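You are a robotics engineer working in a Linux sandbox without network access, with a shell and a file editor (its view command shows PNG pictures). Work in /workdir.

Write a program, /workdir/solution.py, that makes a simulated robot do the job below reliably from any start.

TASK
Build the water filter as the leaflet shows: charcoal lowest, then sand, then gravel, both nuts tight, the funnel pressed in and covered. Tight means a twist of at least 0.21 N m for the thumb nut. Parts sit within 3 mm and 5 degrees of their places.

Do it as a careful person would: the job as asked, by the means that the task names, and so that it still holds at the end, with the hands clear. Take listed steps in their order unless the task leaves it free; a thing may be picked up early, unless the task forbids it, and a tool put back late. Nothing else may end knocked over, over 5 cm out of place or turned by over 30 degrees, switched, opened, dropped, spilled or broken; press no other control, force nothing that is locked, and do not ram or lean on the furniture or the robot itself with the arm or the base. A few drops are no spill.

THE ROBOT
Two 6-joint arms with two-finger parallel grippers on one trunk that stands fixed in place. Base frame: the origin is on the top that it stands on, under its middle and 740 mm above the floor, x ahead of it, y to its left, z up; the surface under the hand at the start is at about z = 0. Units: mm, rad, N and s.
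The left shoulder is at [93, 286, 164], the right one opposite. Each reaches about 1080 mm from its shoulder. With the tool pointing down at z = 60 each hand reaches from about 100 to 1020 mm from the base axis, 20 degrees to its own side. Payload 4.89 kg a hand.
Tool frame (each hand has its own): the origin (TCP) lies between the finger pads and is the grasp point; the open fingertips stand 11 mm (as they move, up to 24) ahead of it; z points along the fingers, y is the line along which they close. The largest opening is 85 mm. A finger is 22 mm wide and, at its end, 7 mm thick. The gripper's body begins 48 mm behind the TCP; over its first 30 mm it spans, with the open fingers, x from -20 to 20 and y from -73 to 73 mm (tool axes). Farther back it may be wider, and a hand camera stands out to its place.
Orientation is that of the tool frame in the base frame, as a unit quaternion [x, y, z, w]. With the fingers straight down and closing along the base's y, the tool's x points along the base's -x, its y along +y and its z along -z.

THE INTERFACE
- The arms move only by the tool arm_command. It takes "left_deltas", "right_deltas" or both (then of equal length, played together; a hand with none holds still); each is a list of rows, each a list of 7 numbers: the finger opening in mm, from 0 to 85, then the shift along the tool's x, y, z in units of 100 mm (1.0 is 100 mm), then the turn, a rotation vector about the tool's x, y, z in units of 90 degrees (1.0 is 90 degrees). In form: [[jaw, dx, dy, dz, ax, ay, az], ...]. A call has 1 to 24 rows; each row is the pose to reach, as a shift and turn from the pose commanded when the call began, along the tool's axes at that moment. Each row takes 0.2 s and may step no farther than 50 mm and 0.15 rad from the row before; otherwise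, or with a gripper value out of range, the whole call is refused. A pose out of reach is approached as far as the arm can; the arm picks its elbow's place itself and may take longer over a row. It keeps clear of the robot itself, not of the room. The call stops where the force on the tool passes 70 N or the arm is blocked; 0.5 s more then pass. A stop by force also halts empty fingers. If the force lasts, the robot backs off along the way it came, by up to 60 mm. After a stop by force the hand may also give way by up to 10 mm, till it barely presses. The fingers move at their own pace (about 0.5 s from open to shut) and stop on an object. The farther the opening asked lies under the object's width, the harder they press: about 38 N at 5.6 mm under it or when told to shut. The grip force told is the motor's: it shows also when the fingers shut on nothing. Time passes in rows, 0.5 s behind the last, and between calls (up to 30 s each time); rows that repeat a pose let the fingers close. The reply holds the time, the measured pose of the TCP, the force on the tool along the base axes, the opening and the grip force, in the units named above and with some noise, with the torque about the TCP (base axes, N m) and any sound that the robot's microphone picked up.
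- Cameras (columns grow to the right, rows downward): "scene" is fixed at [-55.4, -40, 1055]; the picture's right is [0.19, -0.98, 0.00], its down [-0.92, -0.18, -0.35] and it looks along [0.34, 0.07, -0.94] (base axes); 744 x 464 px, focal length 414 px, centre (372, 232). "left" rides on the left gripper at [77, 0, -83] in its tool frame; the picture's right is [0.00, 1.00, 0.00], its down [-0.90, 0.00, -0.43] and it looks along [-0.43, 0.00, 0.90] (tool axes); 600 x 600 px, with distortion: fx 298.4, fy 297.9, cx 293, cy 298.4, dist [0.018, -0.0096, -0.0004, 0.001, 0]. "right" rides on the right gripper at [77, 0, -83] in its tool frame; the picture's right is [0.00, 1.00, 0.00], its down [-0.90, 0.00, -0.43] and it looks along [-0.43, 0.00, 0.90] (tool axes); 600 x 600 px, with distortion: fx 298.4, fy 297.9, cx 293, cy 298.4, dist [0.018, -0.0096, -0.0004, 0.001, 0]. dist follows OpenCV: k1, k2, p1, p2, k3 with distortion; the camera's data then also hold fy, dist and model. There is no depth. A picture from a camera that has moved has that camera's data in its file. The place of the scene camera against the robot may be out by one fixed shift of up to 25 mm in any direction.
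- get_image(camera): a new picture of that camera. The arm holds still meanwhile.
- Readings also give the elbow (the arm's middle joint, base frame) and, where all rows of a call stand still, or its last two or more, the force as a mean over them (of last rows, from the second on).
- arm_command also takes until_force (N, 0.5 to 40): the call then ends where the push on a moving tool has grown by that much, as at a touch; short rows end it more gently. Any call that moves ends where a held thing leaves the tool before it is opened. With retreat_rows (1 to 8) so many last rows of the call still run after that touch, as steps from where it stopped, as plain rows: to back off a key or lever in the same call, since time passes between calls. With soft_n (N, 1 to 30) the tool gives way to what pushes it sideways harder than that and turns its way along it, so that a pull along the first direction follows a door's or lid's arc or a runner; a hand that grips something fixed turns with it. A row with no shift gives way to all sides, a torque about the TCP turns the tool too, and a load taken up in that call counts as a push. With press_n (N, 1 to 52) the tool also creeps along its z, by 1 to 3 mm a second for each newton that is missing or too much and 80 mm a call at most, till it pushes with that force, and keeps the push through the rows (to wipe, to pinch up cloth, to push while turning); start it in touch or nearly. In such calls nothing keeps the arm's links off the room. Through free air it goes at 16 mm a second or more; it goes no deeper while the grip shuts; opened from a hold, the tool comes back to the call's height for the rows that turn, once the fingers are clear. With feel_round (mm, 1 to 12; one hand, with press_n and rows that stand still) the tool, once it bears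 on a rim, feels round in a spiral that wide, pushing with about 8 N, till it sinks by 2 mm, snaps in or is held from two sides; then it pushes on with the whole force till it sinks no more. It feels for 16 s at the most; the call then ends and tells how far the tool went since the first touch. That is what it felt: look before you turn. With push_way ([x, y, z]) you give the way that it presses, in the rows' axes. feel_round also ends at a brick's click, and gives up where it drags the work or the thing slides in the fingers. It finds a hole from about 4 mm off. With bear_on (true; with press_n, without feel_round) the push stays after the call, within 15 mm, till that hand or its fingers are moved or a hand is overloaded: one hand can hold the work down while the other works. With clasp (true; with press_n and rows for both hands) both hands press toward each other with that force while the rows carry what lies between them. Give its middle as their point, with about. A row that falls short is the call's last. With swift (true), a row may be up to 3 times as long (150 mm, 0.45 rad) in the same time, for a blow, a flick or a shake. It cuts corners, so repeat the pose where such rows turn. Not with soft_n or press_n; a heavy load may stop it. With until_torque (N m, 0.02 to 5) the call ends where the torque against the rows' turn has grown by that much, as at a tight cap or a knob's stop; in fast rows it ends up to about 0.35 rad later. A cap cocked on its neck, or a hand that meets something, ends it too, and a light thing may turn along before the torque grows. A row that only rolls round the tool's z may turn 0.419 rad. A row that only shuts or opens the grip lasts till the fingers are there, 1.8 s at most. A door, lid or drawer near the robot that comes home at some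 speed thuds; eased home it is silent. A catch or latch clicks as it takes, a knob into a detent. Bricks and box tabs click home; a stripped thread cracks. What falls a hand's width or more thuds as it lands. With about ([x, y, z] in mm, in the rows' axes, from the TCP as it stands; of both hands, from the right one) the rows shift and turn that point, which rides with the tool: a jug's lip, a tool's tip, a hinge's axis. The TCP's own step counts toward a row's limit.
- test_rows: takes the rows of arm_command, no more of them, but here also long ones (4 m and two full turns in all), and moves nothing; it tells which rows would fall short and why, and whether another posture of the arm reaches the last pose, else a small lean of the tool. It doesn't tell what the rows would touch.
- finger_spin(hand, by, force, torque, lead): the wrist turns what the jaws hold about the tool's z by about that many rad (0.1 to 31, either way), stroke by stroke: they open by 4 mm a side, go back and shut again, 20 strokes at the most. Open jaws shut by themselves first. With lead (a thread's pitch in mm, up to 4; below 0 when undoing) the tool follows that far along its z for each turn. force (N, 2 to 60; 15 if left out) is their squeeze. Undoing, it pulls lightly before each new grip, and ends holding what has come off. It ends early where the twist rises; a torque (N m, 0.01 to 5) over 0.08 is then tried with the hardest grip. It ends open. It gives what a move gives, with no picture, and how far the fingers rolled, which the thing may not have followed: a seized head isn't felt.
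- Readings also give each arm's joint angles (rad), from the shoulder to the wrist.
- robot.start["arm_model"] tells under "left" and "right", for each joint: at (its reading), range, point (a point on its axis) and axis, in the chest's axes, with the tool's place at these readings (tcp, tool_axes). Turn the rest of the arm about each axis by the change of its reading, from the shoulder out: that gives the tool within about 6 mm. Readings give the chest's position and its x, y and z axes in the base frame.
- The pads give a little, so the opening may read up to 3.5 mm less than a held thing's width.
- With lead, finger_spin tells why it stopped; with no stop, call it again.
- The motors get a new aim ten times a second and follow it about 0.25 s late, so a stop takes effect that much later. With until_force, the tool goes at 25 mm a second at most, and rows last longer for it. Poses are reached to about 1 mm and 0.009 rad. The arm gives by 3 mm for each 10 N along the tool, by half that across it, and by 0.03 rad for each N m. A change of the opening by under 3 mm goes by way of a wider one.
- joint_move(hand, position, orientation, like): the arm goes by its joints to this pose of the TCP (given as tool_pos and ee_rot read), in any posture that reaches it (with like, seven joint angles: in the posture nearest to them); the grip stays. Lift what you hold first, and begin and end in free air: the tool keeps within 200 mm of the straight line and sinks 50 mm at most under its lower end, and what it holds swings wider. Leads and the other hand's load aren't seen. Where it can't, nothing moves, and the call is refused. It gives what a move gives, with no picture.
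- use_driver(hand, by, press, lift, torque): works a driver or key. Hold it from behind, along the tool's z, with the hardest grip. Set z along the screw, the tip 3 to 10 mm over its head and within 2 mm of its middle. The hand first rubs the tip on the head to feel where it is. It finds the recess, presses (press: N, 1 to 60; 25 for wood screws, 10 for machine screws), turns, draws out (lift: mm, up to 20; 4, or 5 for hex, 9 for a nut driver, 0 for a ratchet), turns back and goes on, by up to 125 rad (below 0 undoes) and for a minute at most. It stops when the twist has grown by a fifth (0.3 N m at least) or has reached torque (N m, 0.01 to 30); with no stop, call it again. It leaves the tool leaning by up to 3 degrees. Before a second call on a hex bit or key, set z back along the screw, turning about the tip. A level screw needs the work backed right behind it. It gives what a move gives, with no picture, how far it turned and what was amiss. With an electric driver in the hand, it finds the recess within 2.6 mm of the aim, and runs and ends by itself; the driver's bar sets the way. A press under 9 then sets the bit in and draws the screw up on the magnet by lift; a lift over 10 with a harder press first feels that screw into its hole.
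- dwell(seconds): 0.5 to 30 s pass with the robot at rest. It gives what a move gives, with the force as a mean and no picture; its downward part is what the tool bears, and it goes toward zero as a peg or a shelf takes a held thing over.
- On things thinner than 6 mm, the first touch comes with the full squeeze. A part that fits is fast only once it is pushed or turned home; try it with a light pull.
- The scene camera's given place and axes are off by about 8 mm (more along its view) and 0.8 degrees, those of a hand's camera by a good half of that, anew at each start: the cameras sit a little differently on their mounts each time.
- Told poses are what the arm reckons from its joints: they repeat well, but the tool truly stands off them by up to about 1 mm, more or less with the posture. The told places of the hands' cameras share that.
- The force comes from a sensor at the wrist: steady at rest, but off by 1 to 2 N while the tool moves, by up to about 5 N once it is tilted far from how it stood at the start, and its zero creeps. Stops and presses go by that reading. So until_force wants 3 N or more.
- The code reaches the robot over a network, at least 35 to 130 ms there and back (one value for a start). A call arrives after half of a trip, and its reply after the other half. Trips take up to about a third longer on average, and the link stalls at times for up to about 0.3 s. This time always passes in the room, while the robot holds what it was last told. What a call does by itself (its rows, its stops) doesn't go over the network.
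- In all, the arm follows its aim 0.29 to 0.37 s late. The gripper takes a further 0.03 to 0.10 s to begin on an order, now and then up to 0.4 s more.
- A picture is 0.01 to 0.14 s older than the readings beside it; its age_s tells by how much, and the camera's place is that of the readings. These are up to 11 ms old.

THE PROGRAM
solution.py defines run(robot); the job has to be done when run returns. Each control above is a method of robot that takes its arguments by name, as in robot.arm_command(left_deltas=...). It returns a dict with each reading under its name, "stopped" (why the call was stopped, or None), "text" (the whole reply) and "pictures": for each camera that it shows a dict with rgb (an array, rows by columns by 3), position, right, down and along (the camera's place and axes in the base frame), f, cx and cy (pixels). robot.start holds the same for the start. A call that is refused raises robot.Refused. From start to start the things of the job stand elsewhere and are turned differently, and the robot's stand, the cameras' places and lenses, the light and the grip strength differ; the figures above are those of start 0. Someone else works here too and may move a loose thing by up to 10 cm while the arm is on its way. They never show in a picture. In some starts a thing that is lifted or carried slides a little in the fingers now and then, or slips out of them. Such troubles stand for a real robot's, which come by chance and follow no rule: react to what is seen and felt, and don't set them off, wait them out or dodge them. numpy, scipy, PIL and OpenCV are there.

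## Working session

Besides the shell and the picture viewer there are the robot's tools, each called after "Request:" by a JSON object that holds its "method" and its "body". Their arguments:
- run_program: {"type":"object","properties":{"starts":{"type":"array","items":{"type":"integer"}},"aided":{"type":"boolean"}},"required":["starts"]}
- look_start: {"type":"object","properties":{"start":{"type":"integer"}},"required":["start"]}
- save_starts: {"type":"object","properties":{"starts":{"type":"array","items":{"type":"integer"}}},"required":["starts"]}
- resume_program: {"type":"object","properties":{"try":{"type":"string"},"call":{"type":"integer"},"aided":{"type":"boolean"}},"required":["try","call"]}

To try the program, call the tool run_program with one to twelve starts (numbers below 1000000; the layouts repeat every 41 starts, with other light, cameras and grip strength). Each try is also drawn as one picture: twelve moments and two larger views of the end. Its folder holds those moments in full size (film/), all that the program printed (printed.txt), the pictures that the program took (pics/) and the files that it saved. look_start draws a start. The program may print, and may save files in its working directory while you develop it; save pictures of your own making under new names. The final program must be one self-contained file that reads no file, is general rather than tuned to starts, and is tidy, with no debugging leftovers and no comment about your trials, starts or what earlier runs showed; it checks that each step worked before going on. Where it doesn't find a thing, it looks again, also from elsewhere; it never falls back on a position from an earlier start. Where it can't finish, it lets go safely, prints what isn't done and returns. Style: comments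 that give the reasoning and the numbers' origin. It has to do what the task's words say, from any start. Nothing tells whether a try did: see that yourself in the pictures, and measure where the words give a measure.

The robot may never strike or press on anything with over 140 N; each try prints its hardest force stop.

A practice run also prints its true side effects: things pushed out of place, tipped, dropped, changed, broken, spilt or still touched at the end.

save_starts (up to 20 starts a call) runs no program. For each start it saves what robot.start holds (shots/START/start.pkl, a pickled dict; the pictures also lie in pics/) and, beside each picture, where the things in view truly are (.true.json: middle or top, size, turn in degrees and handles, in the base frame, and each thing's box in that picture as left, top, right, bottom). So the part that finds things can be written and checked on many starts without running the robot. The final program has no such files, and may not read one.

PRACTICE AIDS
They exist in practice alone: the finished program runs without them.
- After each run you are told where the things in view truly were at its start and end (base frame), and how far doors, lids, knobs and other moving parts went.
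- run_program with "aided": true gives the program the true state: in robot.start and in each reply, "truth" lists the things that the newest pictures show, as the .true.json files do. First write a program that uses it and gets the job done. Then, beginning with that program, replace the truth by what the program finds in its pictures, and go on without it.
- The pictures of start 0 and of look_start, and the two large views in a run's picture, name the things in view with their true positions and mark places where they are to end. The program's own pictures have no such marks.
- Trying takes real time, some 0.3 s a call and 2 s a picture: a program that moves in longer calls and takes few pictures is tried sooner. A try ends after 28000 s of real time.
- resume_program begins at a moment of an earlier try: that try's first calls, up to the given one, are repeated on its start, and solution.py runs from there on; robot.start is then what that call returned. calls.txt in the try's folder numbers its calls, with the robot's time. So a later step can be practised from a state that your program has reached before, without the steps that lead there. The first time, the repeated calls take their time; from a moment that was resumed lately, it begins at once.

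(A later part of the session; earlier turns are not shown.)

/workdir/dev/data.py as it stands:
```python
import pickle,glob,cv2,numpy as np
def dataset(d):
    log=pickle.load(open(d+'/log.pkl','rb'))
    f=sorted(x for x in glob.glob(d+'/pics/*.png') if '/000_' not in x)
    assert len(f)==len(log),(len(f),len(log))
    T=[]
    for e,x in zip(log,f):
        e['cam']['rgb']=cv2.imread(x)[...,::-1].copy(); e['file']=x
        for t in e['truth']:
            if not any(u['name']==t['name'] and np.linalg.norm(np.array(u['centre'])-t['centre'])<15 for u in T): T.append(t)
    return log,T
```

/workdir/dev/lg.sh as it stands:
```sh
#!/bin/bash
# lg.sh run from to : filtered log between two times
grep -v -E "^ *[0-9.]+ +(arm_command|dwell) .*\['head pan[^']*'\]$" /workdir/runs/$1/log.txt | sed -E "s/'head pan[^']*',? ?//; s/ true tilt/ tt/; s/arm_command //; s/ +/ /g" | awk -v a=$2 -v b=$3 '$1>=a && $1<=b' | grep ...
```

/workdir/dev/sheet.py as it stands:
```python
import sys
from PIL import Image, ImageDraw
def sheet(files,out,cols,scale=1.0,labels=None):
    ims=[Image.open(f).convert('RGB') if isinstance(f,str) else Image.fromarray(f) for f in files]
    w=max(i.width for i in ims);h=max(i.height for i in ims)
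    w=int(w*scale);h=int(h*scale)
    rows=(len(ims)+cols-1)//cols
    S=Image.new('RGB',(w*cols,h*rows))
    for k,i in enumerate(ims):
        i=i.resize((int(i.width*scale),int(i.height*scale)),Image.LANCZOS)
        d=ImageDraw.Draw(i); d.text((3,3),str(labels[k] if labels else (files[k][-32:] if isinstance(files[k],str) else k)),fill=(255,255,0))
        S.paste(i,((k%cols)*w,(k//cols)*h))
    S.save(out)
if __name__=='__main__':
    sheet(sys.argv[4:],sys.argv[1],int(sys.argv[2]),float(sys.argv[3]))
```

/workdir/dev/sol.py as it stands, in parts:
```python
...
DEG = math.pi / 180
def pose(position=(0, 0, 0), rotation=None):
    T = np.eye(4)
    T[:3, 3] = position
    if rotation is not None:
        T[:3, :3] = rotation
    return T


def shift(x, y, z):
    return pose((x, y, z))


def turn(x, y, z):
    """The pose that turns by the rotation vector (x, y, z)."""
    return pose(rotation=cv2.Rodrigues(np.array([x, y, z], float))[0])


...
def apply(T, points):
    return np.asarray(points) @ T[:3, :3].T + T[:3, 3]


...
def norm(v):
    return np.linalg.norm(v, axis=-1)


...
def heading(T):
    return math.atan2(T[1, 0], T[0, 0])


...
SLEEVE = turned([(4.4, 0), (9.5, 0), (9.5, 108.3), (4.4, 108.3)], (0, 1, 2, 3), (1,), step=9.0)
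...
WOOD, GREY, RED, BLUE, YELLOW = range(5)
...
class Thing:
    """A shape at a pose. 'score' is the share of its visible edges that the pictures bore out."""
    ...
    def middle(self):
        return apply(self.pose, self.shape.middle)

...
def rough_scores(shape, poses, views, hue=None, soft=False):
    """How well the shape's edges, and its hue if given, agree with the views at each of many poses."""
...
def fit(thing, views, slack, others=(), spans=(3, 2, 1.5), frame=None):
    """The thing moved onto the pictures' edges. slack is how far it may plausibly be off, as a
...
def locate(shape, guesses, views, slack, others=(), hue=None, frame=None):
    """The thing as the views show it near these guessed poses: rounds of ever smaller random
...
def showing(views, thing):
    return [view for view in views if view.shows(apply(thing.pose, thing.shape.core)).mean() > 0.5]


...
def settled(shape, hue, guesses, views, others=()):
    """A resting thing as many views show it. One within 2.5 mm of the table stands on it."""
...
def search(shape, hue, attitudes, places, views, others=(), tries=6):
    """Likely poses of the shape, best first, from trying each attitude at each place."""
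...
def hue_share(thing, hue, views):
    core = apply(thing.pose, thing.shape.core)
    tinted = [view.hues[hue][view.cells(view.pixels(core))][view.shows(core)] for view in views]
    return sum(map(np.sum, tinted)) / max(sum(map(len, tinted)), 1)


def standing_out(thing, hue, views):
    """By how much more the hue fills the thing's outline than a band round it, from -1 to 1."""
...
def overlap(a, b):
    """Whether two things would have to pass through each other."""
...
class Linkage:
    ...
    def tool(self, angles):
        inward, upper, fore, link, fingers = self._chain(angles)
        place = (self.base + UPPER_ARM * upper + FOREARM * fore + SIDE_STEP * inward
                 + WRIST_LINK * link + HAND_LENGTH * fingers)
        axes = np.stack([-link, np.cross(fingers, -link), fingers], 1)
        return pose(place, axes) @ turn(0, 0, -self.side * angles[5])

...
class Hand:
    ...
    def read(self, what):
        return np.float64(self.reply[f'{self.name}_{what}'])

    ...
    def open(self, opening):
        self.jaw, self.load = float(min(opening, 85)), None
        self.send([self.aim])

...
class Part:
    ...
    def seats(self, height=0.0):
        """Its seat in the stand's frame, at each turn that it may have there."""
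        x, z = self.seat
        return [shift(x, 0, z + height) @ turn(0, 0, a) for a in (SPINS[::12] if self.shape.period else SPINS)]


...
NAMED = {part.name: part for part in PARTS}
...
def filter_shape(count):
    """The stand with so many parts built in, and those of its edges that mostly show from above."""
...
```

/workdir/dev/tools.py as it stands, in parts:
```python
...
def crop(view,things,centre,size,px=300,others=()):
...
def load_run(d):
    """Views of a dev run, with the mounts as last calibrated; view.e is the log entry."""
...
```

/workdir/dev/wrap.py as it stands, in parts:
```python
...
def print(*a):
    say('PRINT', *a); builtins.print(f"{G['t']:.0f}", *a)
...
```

```bash
cd /workdir; f() { dev/lg.sh $1 $2 $3 ${4:-175} | grep -v -E "stock|route|slid\?|pic [0-9]+$|next "; }; echo == 14; f 021_start14 540 880; echo == 17;  f 021_start17 500 600
```

```text
== 14
 540.9 {'until_force': 5} [391.7, -129.6, 190.2] F [-1.3, -0.6, 0.3] w 19.4 ['stopped in row 7 (left hand): TOUCH']
 543.3 {'press_n': 8} [391.9, -129.6, 190.2] F [-2.1, -1.5, 6.7] w 19.4 []
 545.6 lower True height 3.9
 549.7 stand 0.52 at [385.1 -71.1 111.9] tilt 0.1 | err [-2.9 -0.1 0.9] tt 0 dyaw -0.3
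 549.7 off [ 1.2 1.1 -0.1] second sleeve 0.37 at [ 389.8 -125.7 142.5] tilt 0.7 | err [-2.2 0.3 0.5] tt 0
 549.7 grip right w 32 spin 0 lean 0 tool lean 9 risk 0.0 prospect 24.1 cpu 0.5 
 584.7 hover top plate 0.77 at [211. 268.7 20.6] tilt 8.6 | err [-1. -0.3 -0.4] tt 9 dyaw 0.1 moved [-0. -1.1 0. ] [-0. 0. 0.2]
 593.0 {'until_force': 4} [211.9, 271.1, 41.1] F [0.1, -0.7, 1.3] w 46.1 ['stopped in row 11 (right hand): TOUCH']
 595.3 shut 32.8 22.0 [212. 272.1 43.2] F [-0.3 -0.7 1.3]
 604.0 load top plate 0.65 at [385.1 -70.3 259.3] tilt 0.4 | err [-0.9 -0.3 -0.7] tt 0 dyaw -0.4 moved [ 0.3 -0.3 -0. ] [-0. -0.1 0. ]
 604.0 stand 0.61 at [385.4 -61.5 111.6] tilt 0.3 | err [-2.6 9.5 0.6] tt 0 dyaw 0.1
 608.7 load top plate 0.65 at [384.1 -60.7 260.5] tilt 0.5 | err [-0.9 0.3 -0.5] tt 0 dyaw 0.1 moved [0. 0. 0.] [ 0. -0.2 -0. ]
 608.7 stand 0.44 at [385.7 -64.4 111.4] tilt 0.1 | err [-2.3 6.6 0.4] tt 0 dyaw -0.1
 613.3 load top plate 0.67 at [383.9 -63.2 240.3] tilt 0.5 | err [-1.1 -0.2 -0.7] tt 0 dyaw 0.1 moved [ 0. -0. 0.] [-0. 0. 0.]
 613.3 stand 0.44 at [385.7 -64. 111.4] tilt 0.1 | err [-2.3 7. 0.4] tt 0 dyaw -0.1
 617.4 {'until_force': 4} [385.1, -63.6, 254.8] F [-0.3, -0.2, 0.6] w 32.8 ['stopped in row 6 (right hand): TOUCH']
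 619.8 {'press_n': 8} [385.1, -63.6, 254.7] F [-0.7, -0.8, 5.7] w 32.8 []
 639.5 {'press_n': 8, 'feel_round': 4} [385.7, -63.1, 254.3] F [-0.2, 2.9, 7.6] w 32.8 ['the right tool went since the first touch: [0.6, 0.3, -0.2]']
 641.8 lower False height 25.5
 644.1 load top plate 0.65 at [384.8 -62.8 239.8] tilt 0.3 | err [-1.2 0.2 -1.2] tt 0 dyaw -0.1 moved [-0.2 0.1 0. ] [-0. -0.2 0.1]
 644.1 stand 0.44 at [385.8 -64.2 111.4] tilt 0.1 | err [-2.2 6.8 0.4] tt 0 dyaw -0.1
 648.4 {'until_force': 4} [384.9, -63.8, 254.5] F [0.0, 0.1, 0.8] w 32.8 ['stopped in row 7 (right hand): TOUCH']
 650.8 {'press_n': 8} [384.9, -63.8, 254.4] F [-1.2, -1.0, 7.2] w 32.8 []
 670.5 {'press_n': 8, 'feel_round': 6} [386.1, -58.1, 254.6] F [-3.4, 0.6, 8.3] w 32.8 ['the right tool went since the first touch: [1.2, 6.0, -0.1]']
 672.8 lower False height 25.5
 675.1 load top plate 0.63 at [385.9 -57.8 239.6] tilt 0.5 | err [-1.1 0.2 -1.4] tt 0 dyaw -0.2 moved [ 0. 0. -0.] [-0. -0.2 0.1]
 675.1 stand 0.50 at [385.9 -65.1 111.5] tilt 0.1 | err [-2.1 5.9 0.5] tt 0 dyaw -0.2
 679.5 {'until_force': 4} [386.1, -64.4, 254.2] F [-0.2, -0.5, 0.4] w 32.8 ['stopped in row 7 (right hand): TOUCH']
 681.9 {'press_n': 8} [386.2, -64.4, 254.2] F [-1.4, -1.0, 7.4] w 32.8 []
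 701.6 {'press_n': 8, 'feel_round': 8} [380.3, -65.2, 254.2] F [-0.3, -3.2, 6.9] w 32.8 ['the right tool went since the first touch: [-5.1, -1.1, -0.2]']
 703.8 lower False height 25.1
 704.9 PRINT top plate: it will not go into its seat
 717.8 {'until_force': 4} [210.3, -27.7, 31.5] F [0.0, 0.2, 0.7] w 32.8 ['stopped in row 10 (right hand): TOUCH']
 808.2 stand 0.61 at [385.9 -71.2 111.4] tilt 0.2 | err [-2.1 -0.2 0.4] tt 0 dyaw -0.1
 808.2 cands top plate [(1.01, [209.0, -28.0, 10.0], 1)]
 808.2 top plate 0.81 at [209.2 -28.2 9.6] tilt 0.5 | err [-1.8 -0.2 -0.4] tt 0 dyaw 0.2
 808.2 grip left w 32 spin -60 lean 0 tool lean 1 risk 0.0 prospect 24.0 cpu 1.0 
 847.5 hover top plate 0.80 at [208.9 -27.8 9.6] tilt 0.5 | err [-2.1 0.2 -0.4] tt 0 dyaw 0.2 moved [ 0.6 -0.1 -0. ] [-0. -0. -0.]
 855.7 {'until_force': 4} [209.2, -27.2, 29.9] F [-0.3, 0.4, 0.6] w 46.4 ['stopped in row 11 (left hand): TOUCH']
 858.2 shut 32.8 21.7 [209.3 -27.1 32. ] F [-0.3 0.2 -0.4]
 867.3 load top plate 0.55 at [386.8 -71.2 260.1] tilt 0.6 | err [ 0.8 -0.2 -0.9] tt 0 dyaw -0.4 moved [-1. -0.7 0. ] [-0. 0.8 0.1]
 867.3 stand 0.55 at [386.3 -71.1 111.5] tilt 0.0 | err [-1.7 -0.1 0.5] tt 0 dyaw -0.0
 872.3 load top plate 0.53 at [386.7 -71.1 240.2] tilt 1.4 | err [ 0.7 -0.1 -0.8] tt 1 dyaw -0.2 moved [ 0.1 -0.2 -0. ] [-0. -1.3 -0.2]
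 872.3 stand 0.56 at [386.3 -71.1 111.5] tilt 0.0 | err [-1.7 -0.1 0.5] tt 0 dyaw -0.1
 876.8 {'until_force': 4} [385.6, -70.7, 254.4] F [0.3, 0.0, 0.2] w 32.8 ['stopped in row 7 (left hand): TOUCH']
 879.2 {'press_n': 8} [386.0, -70.5, 245.9] F [2.8, 0.5, 0.5] w 32.8 []
== 17
 500.6 {'until_force': 5} [376.9, -136.0, 190.7] F [-0.7, -0.8, 0.3] w 20.0 ['stopped in row 10 (left hand): TOUCH']
 500.6 lower True height -0.2
 504.6 stand 0.55 at [ 319.8 -149.4 110.6] tilt 0.1 | err [ 1.8 -0.4 -0.4] tt 0 dyaw 0.7
 504.6 off [ 3. -0.4 2.7] first sleeve 0.45 at [ 377.5 -137.5 144. ] tilt 0.1 | err [ 4.5 -0.5 2. ] tt 0
 504.6 PRINT first sleeve: it does not sit right
 588.3 stand 0.53 at [ 319.4 -148.5 112.1] tilt 0.3 | err [1.4 0.5 1.1] tt 0 dyaw 0.7
 588.3 cands first sleeve [(0.56, [374.0, -137.0, 143.0], 0), (0.44, [293.0, -729.0, 16.0], 90), (0.41, [129.0, 189.0, 9.0], 90)]
 588.3 first sleeve 0.36 at [ 374. -137.4 142.6] tilt 0.0 | err [ 1. -0.4 0.6] tt 0
 588.3 grip right w 20 spin 150 lean 30 tool lean 30 risk 6.9 prospect 26 cpu 7.9 
```

```bash
cd /workdir/dev; cat > t40.py <<'EOF'
"""stand sightings in single views: score of the plain fit from the prior, of the nudged fit, and their errors"""
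from tools import *
np.set_printoptions(precision=1,suppress=True,linewidth=200)
for run in sys.argv[1:]:
    log,V=load_run(run)
    for i,e in enumerate(log):
        if not e['tag'].startswith(('insert','inspect')): continue
        T=[t for t in e['truth'] if t['name']=='filter stand']
        if not T: continue
        v=V[i]; v.lens.mount=e['mount']; shape=filter_shape(len(e['seated'])); part=NAMED[e['tag'].split(':')[1]]
        others=[Thing(part.shape,v.tool@e['load'])] if e['load'] is not None else [Thing(part.shape,e['stand']@part.seats()[0])]
        f=lambda g:fit(g,[v],(4,4,1,.004,.004,.03),others,(5,3,2,1.5))
        yaw=T[0]['yaw']*DEG; yaw+=math.pi*round((heading(e['stand'])-yaw)/math.pi)
        true=shift(*T[0]['centre'][:2],0)@turn(0,0,yaw)
        a=f(Thing(shape,e['stand'])); t=f(Thing(shape,true))
        b=f(locate(shape,[e['stand']],[v],(5,5,0,0,0,.07),others))
        E=lambda x:norm(x.middle[:2]-T[0]['centre'][:2])
        print(run,i,e['tag'],'prior err %.1f | plain %.2f %.1f | nudged %.2f %.1f | true %.2f %.1f'%(norm(e['stand'][:2,3]-true[:2,3]),a.score,E(a),b.score,E(b),t.score,E(t)),flush=True)
EOF
(python3 t40.py 021_start14 021_start13 021_start7 021_start16 > /tmp/a.txt 2>&1 &  python3 t40.py 021_start12 021_start15 021_start17 021_start22 > /tmp/b.txt 2>&1; wait); cat /tmp/a.txt /tmp/b.txt | wc -l; cat /tmp/a.txt /tmp/b.txt | awk '{n=NF; if ($(n-8)>3.2 || $(n-4)>3.2 || $n>3.2) print}' | cut -c5-
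```

```text
274
start14 37 insert:second sleeve prior err 3.0 | plain 0.64 3.3 | nudged 0.64 3.3 | true 0.64 3.3
start14 41 insert:top plate prior err 2.9 | plain 0.56 1.9 | nudged 0.60 9.8 | true 0.57 1.8
start14 42 insert:top plate prior err 9.8 | plain 0.44 7.0 | nudged 0.31 5.4 | true 0.49 2.5
start14 43 insert:top plate prior err 7.0 | plain 0.44 7.4 | nudged 0.20 9.1 | true 0.45 1.6
start14 44 insert:top plate prior err 7.4 | plain 0.44 7.2 | nudged 0.25 16.1 | true 0.48 1.2
start14 45 insert:top plate prior err 7.2 | plain 0.50 6.2 | nudged 0.44 5.8 | true 0.52 1.6
start13 81 inspect:funnel prior err 1.2 | plain 0.71 1.1 | nudged 0.32 10.0 | true 0.70 1.1
start13 83 insert:lid prior err 1.1 | plain 0.78 1.2 | nudged 0.12 12.2 | true 0.78 1.2
start7 135 inspect:funnel prior err 2.2 | plain 0.73 1.9 | nudged 0.26 10.3 | true 0.72 1.8
start12 102 insert:second sleeve prior err 0.9 | plain 0.71 0.7 | nudged 0.32 16.7 | true 0.71 0.7
start12 103 inspect:second sleeve prior err 0.7 | plain 0.62 1.0 | nudged 0.21 11.2 | true 0.63 1.1
start15 39 inspect:second sleeve prior err 0.9 | plain 0.69 1.1 | nudged 0.18 16.8 | true 0.69 1.1
start15 53 insert:funnel prior err 1.0 | plain 0.65 1.4 | nudged 0.33 8.6 | true 0.66 1.4
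start17 70 insert:lid prior err 1.5 | plain 0.69 1.0 | nudged 0.08 13.1 | true 0.72 1.0
start17 71 insert:lid prior err 1.0 | plain 0.70 0.9 | nudged 0.19 12.4 | true 0.71 0.9
start17 72 inspect:lid prior err 0.9 | plain 0.71 0.8 | nudged 0.36 6.1 | true 0.68 0.8
```

```bash
cd /workdir/dev; cat > t41.py <<'EOF'
from tools import *
log,V=load_run('021_start14'); i=41; e=log[i]; v=V[i]; v.lens.mount=e['mount']; shape=filter_shape(len(e['seated'])); part=NAMED['top plate']
others=[Thing(part.shape,v.tool@e['load'])]
f=lambda g:fit(g,[v],(4,4,1,.004,.004,.03),others,(5,3,2,1.5))
a=f(Thing(shape,e['stand'])); b=f(locate(shape,[e['stand']],[v],(5,5,0,0,0,.07),others))
ims=[crop(v,[t],apply(a.pose,(0,0,130)),260,560,others) for t in (a,b)]
cv2.imwrite('/workdir/view/a.png',np.hstack(ims)[...,::-1])
EOF
python3 t41.py
```

```text
(no output)
```

View /workdir/view/a.png

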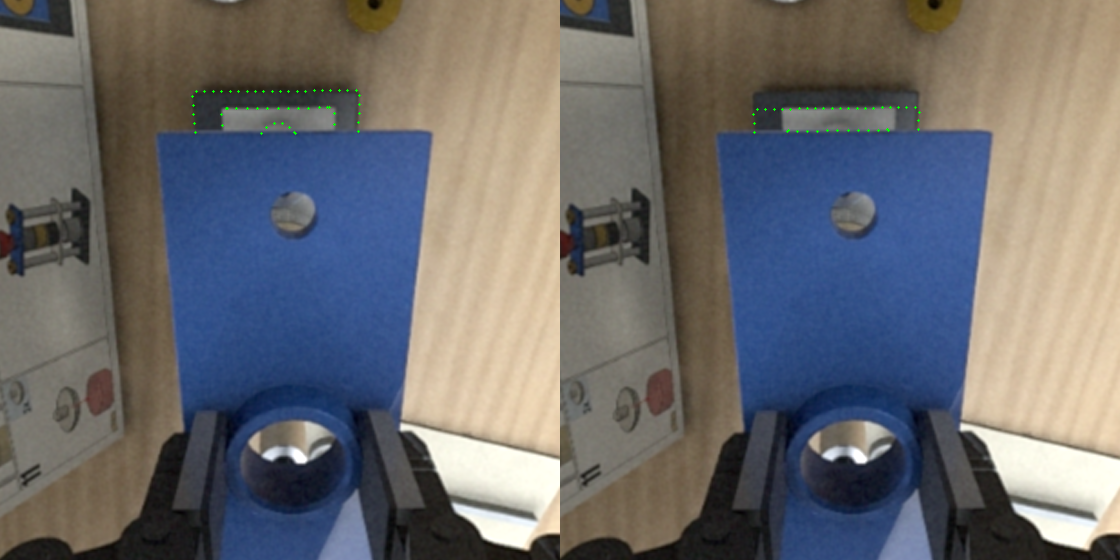

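```bash
cd /workdir/dev; cat > t42.py <<'EOF'
from tools import *
np.set_printoptions(precision=1,suppress=True,linewidth=200)
for run,first in (('021_start16',62),('021_start16',75),('021_start17',None)):
    log,V=load_run(run)
    first=first or next(i for i in range(12,len(log)) if log[i]['tag'].startswith('survey'))
    S=[V[k] for k in range(first,first+12)]; e=log[first+12]
    for v in S: v.lens.mount=v.e['mount']
    part=NAMED['first sleeve']; stand=Thing(filter_shape(len(e['seated'])),e['stand']); things=[stand]+[Thing(NAMED[n].shape,P) for n,P in e['loose'].items() if n!='first sleeve']
    way_in=np.array([stand.pose@part.seats(h)[0] for h in np.arange(0,136,2)]); sc=rough_scores(SLEEVE,way_in,S); o=np.argsort(-sc)[:4]
    print(run,'heights',o*2,sc[o]*100,'at 0',sc[0])
    t=settled(SLEEVE,GREY,way_in[o],S,things); print(' settled',t.score,t.middle,'out',standing_out(t,GREY,S),'hue',hue_share(t,GREY,S),'overlap',overlap(t,stand),len(showing(S,t)))
    for slack in ((1.5,1.5,1,0,0,0),(.1,.1,.1,0,0,0)):
        t=fit(Thing(SLEEVE,way_in[0]),showing(S,Thing(SLEEVE,way_in[0])),slack,things); print(' fit',round(t.score,2),t.middle,'overlap',overlap(t,stand))
    other=NAMED['second sleeve']; t=fit(Thing(SLEEVE,stand.pose@other.seats()[0]),S,(1.5,1.5,1,0,0,0),things); print(' empty seat',round(t.score,2))
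EOF
python3 t42.py; cd ../runs; grep -a -h "off .*sleeve" 0{14,17,19,21}*/log.txt | sed -E 's/\[ */[/g; s/ +/ /g' | awk '{print $3,$4,$5,$8}' | tr -d '[]' | awk '{printf "%.1f/%.1f/%.2f ", sqrt($1*$1+$2*$2), $3, $4}'
```

```text
021_start16 heights [0 2 4 6] [10.7  8.5  8.1  7.4] at 0 0.10707945484354435
 settled 0.4126521130571384 [135.8 153.5 145.1] out 0.5827254016089052 hue 0.9019607843137255 overlap True 4
 fit 0.41 [133.9 152.8 142.5] overlap False
 fit 0.32 [132.3 152.4 142.1] overlap False
 empty seat 0.05
021_start16 heights [0 2 4 8] [10.5  9.4  8.3  7.5] at 0 0.10545656971504591
 settled 0.40270956792012846 [135.9 153.6 145.4] out 0.5654710713141431 hue 0.8888888888888888 overlap True 4
 fit 0.42 [133.8 152.8 142.2] overlap False
 fit 0.34 [132.3 152.3 142.1] overlap False
 empty seat 0.05
021_start17 heights [0 2 4 6] [18.8 16.3 15.6 15.1] at 0 0.18801070907817896
 settled 0.49531858188235156 [ 374.  -137.5  142.7] out 0.3693889968045935 hue 0.8513513513513513 overlap False 6
 fit 0.49 [ 373.9 -137.4  142.5] overlap False
 fit 0.43 [ 374.1 -136.4  142.1] overlap False
 empty seat 0.09
0.2/-1.2/0.44 0.3/-0.7/0.38 0.7/0.8/0.54 1.3/-1.0/0.00 0.6/-1.2/0.48 0.4/-0.3/0.45 0.8/-1.6/0.50 2.1/-1.3/0.45 1.3/0.1/0.53 0.2/-1.0/0.00 0.8/-1.4/0.49 2.1/0.1/0.58 0.2/0.6/0.44 0.8/-0.4/0.43 1.8/3.0/0.00 2.5/2.0/0.00 2.4/2.0/0.00 1.4/2.8/0.44 1.9/3.2/0.42 0.7/2.9/0.47 1.4/3.6/0.46 0.7/2.4/0.49 2.0/2.0/0.00 1.2/1.4/0.44 1.5/3.4/0.51 1.2/1.1/0.40 2.0/3.3/0.50 0.8/2.5/0.46 2.0/1.8/0.42 1.5/2.7/0.49 0.8/2.3/0.51 1.9/2.0/0.00 1.6/2.1/0.43 1.6/-0.1/0.37 0.9/2.0/0.00 1.9/2.5/0.42 0.5/4.1/0.49 3.0/2.7/0.45 2.5/1.5/0.50 0.8/2.7/0.48 0.5/2.6/0.51 1.0/2.2/0.42 1.3/2.2/0.51 
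```

```bash
cd /workdir/runs; python3 - <<'EOF'
import re,glob,collections
rows=collections.defaultdict(list)
for f in sorted(glob.glob('01[89]*/log.txt')+glob.glob('02*/log.txt')):
    L=open(f,errors='ignore').read().split('\n')
    for i,l in enumerate(L):
        m=re.search(r'cands (.*?) \[\((.*?),',l)
        if not m: continue
        name=m[1]; k=name.split()[-1] if 'plate' not in name else name
        nxt=[x for x in L[i+1:i+6] if re.search(r'^\s*[\d.]+\s+'+name+r' [\d.]+ at',x)]
        if not nxt: continue
        e=re.search(r'tilt ([\d.]+) \| err \[([^\]]*)\]',nxt[0])
        ok=bool(e) and sum(float(x)**2 for x in e[2].split())**.5<12
        t=re.search(r'tilt ([\d.]+)',nxt[0])
        rows[k,ok].append((float(m[2]),round(float(t[1]))))
for k in sorted(rows): 
    v=sorted(rows[k]); print(k,len(v),' '.join('%.2f/%d'%x for x in (v[:10] if k[1] else v[-10:])))
print('hover')
rows=collections.defaultdict(list)
for f in sorted(glob.glob('01[89]*/log.txt')+glob.glob('02*/log.txt')):
    for l in open(f,errors='ignore'):
        m=re.search(r'hover (.*?) ([\d.]+) at .*? tilt ([\d.]+)(?: \| err \[([^\]]*)\])?',l)
        if not m: continue
        k=m[1].split()[-1] if 'plate' not in m[1] else m[1]
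        rows[k,bool(m[4]) and sum(float(x)**2 for x in m[4].split())**.5<12].append((float(m[2]),round(float(m[3]))))
for k in sorted(rows): 
    v=sorted(rows[k]); print(k,len(v),' '.join('%.2f/%d'%x for x in (v[:7] if k[1] else v[-7:])))
EOF
```

```text
('charcoal', True) 8 0.80/0 0.81/180 0.84/90 0.85/0 0.85/0 0.87/0 0.88/0 0.88/0
('cup', True) 11 0.70/90 0.72/90 0.73/0 0.76/0 0.77/0 0.80/0 0.83/0 0.83/0 0.85/0 0.88/0
('funnel', True) 2 0.74/62 0.77/62
('gravel', True) 7 0.76/0 0.77/90 0.82/0 0.82/90 0.83/0 0.84/0 0.89/0
('lid', True) 2 0.63/0 0.88/0
('nut', True) 2 0.88/0 0.92/0
('sand', True) 2 0.45/0 0.79/0
('sleeve', False) 10 0.36/0 0.36/90 0.37/90 0.41/90 0.43/90 0.45/90 0.45/90 0.47/90 0.49/0 0.50/90
('sleeve', True) 4 0.48/0 0.56/0 0.68/0 0.69/0
('spout plate', False) 26 0.41/24 0.41/24 0.43/177 0.43/177 0.45/178 0.46/178 0.49/172 0.51/8 0.52/177 0.54/11
('spout plate', True) 28 0.37/0 0.40/5 0.41/180 0.44/175 0.50/0 0.55/5 0.56/180 0.57/175 0.66/0 0.70/5
('top plate', True) 14 0.54/0 0.54/180 0.70/0 0.70/180 0.84/0 0.86/21 0.86/180 0.88/159 0.94/8 0.96/8
hover
('charcoal', True) 29 0.53/180 0.58/0 0.60/0 0.61/0 0.62/0 0.62/0 0.62/0
('cup', True) 32 0.33/90 0.37/90 0.48/0 0.49/0 0.50/0 0.51/0 0.51/0
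('funnel', True) 14 0.48/0 0.52/62 0.59/0 0.61/0 0.65/0 0.72/0 0.72/62
('gravel', True) 24 0.42/0 0.48/0 0.48/0 0.49/0 0.50/0 0.51/0 0.51/0
('lid', True) 14 0.44/0 0.45/0 0.54/0 0.56/0 0.60/0 0.63/0 0.64/0
('nut', True) 31 0.49/0 0.53/0 0.54/0 0.54/0 0.57/0 0.58/0 0.58/0
('sand', True) 16 0.37/0 0.41/0 0.47/0 0.47/0 0.48/0 0.53/0 0.55/0
('sleeve', False) 7 0.14/0 0.15/90 0.25/90 0.29/90 0.30/90 0.31/90 0.51/90
('sleeve', True) 32 0.40/0 0.43/0 0.44/0 0.44/0 0.44/0 0.45/0 0.45/0
('spout plate', False) 47 0.42/177 0.43/176 0.45/178 0.45/179 0.48/178 0.49/176 0.49/180
('spout plate', True) 47 0.45/5 0.46/5 0.55/5 0.55/5 0.56/0 0.56/0 0.57/20
('top plate', False) 4 0.30/0 0.30/0 0.39/0 0.39/0
('top plate', True) 34 0.54/159 0.55/12 0.57/0 0.59/0 0.60/0 0.67/0 0.67/8
```

```bash
cd /workdir/runs; grep -a -E "hover spout plate 0.(4[56]|55) .*tilt [45]\.|cands spout plate \[\(0.(37|4|41|44|5|55)," 01[89]*/log.txt 02*/log.txt | sed -E 's/\[ */[/g; s/ +/ /g' | cut -c1-200; cat ../dev/t36.py | head -30
```

```text
019_start11/log.txt: 385.8 hover spout plate 0.55 at [259. 8.3 12.6] tilt 4.8 | err [1. 1.3 -0.4] true tilt 175 dyaw -0.1 moved [0.1 -0.9 -0.1] [0. 0. -0.1]
019_start11/log.txt: 627.9 hover spout plate 0.45 at [258.8 6.5 12.6] tilt 4.8 | err [0.8 -0.5 -0.4] true tilt 175 dyaw -0.4 moved [1.2 1.9 -0.2] [0. 0. 0.1]
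019_start11/log.txt: 857.8 cands spout plate [(0.55, [260.0, 8.0, 13.0], 5), (0.56, [369.0, -703.0, 23.0], 168), (0.38, [255.0, 204.0, 12.0], 1)]
019_start11/log.txt: 902.1 hover spout plate 0.46 at [258.8 7.3 12.6] tilt 4.9 | err [0.8 0.3 -0.4] true tilt 175 dyaw -0.2 moved [0.4 1.5 -0.1] [0. 0. 0.]
019_start11/log.txt:1135.0 cands spout plate [(0.44, [259.0, 7.0, 12.0], 175), (0.38, [256.0, 204.0, 13.0], 4), (0.38, [359.0, -681.0, 20.0], 159)]
019_start11/log.txt:1420.1 cands spout plate [(0.4, [260.0, 9.0, 13.0], 5), (0.39, [255.0, 204.0, 12.0], 2), (0.29, [376.0, -686.0, 35.0], 26)]
019_start11/log.txt:1464.8 hover spout plate 0.55 at [259. 8.1 12.6] tilt 4.6 | err [1. 1.1 -0.4] true tilt 175 dyaw 0.1 moved [0.1 -0.8 -0.1] [0. 0. -0.]
019_start5/log.txt: 976.9 cands spout plate [(0.5, [172.0, 65.0, 12.0], 0), (0.34, [298.0, 256.0, 13.0], 8)]
019_start5/log.txt:1256.0 cands spout plate [(0.37, [171.0, 64.0, 12.0], 0), (0.34, [298.0, 256.0, 13.0], 8)]
019_start5/log.txt:1402.9 cands spout plate [(0.41, [170.0, 64.0, 12.0], 180), (0.35, [298.0, 256.0, 13.0], 6)]
020_start12/log.txt: 304.6 cands spout plate [(0.5, [293.0, 242.0, 12.0], 173), (0.38, [344.0, 115.0, 12.0], 177), (0.36, [309.0, 111.0, 12.0], 178)]
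020_start12/log.txt: 951.0 cands spout plate [(0.41, [528.0, -115.0, 26.0], 24), (0.27, [341.0, 132.0, 12.0], 177), (0.26, [307.0, 199.0, 16.0], 170), (0.24, [303.0, 262.0, 14.0], 179)]
020_start12/log.txt:1223.1 cands spout plate [(0.41, [536.0, -259.0, 23.0], 24), (0.28, [303.0, 263.0, 14.0], 179), (0.27, [348.0, 133.0, 12.0], 178), (0.27, [306.0, 199.0, 12.0], 176)]
from tools import *
np.set_printoptions(precision=1,suppress=True,linewidth=200)
run=sys.argv[1]; log,V=load_run(run); S=[V[i] for i in range(12)]; e=log[12]
things=[Thing(STAND,e['stand'])]+[Thing(NAMED[n].shape,P) for n,P in e['loose'].items() if 'sleeve' not in n]
f=search(SLEEVE,GREY,resting(SLEEVE,0),grid(*TABLE_TOP,7,(2,)),S,things,7)
T=[t for v in S for t in v.e['truth']]
print(run,[(round(t.score,2),t.middle.round(),round(hue_share(t,GREY,showing(S,t)),2)) for t in f[:5]],{tuple(t['centre']) for t in T if 'sleeve' in t['name']})
if sys.argv[2:]:
    c=f[0].middle; ims=[crop(v,f[:2],c,220,300) for v in showing(S,f[0])]
    ims=(ims+[ims[0]*0]*10)[:10]; cv2.imwrite('/workdir/view/a.png',np.vstack([np.hstack(ims[:5]),np.hstack(ims[5:])])[...,::-1])
```

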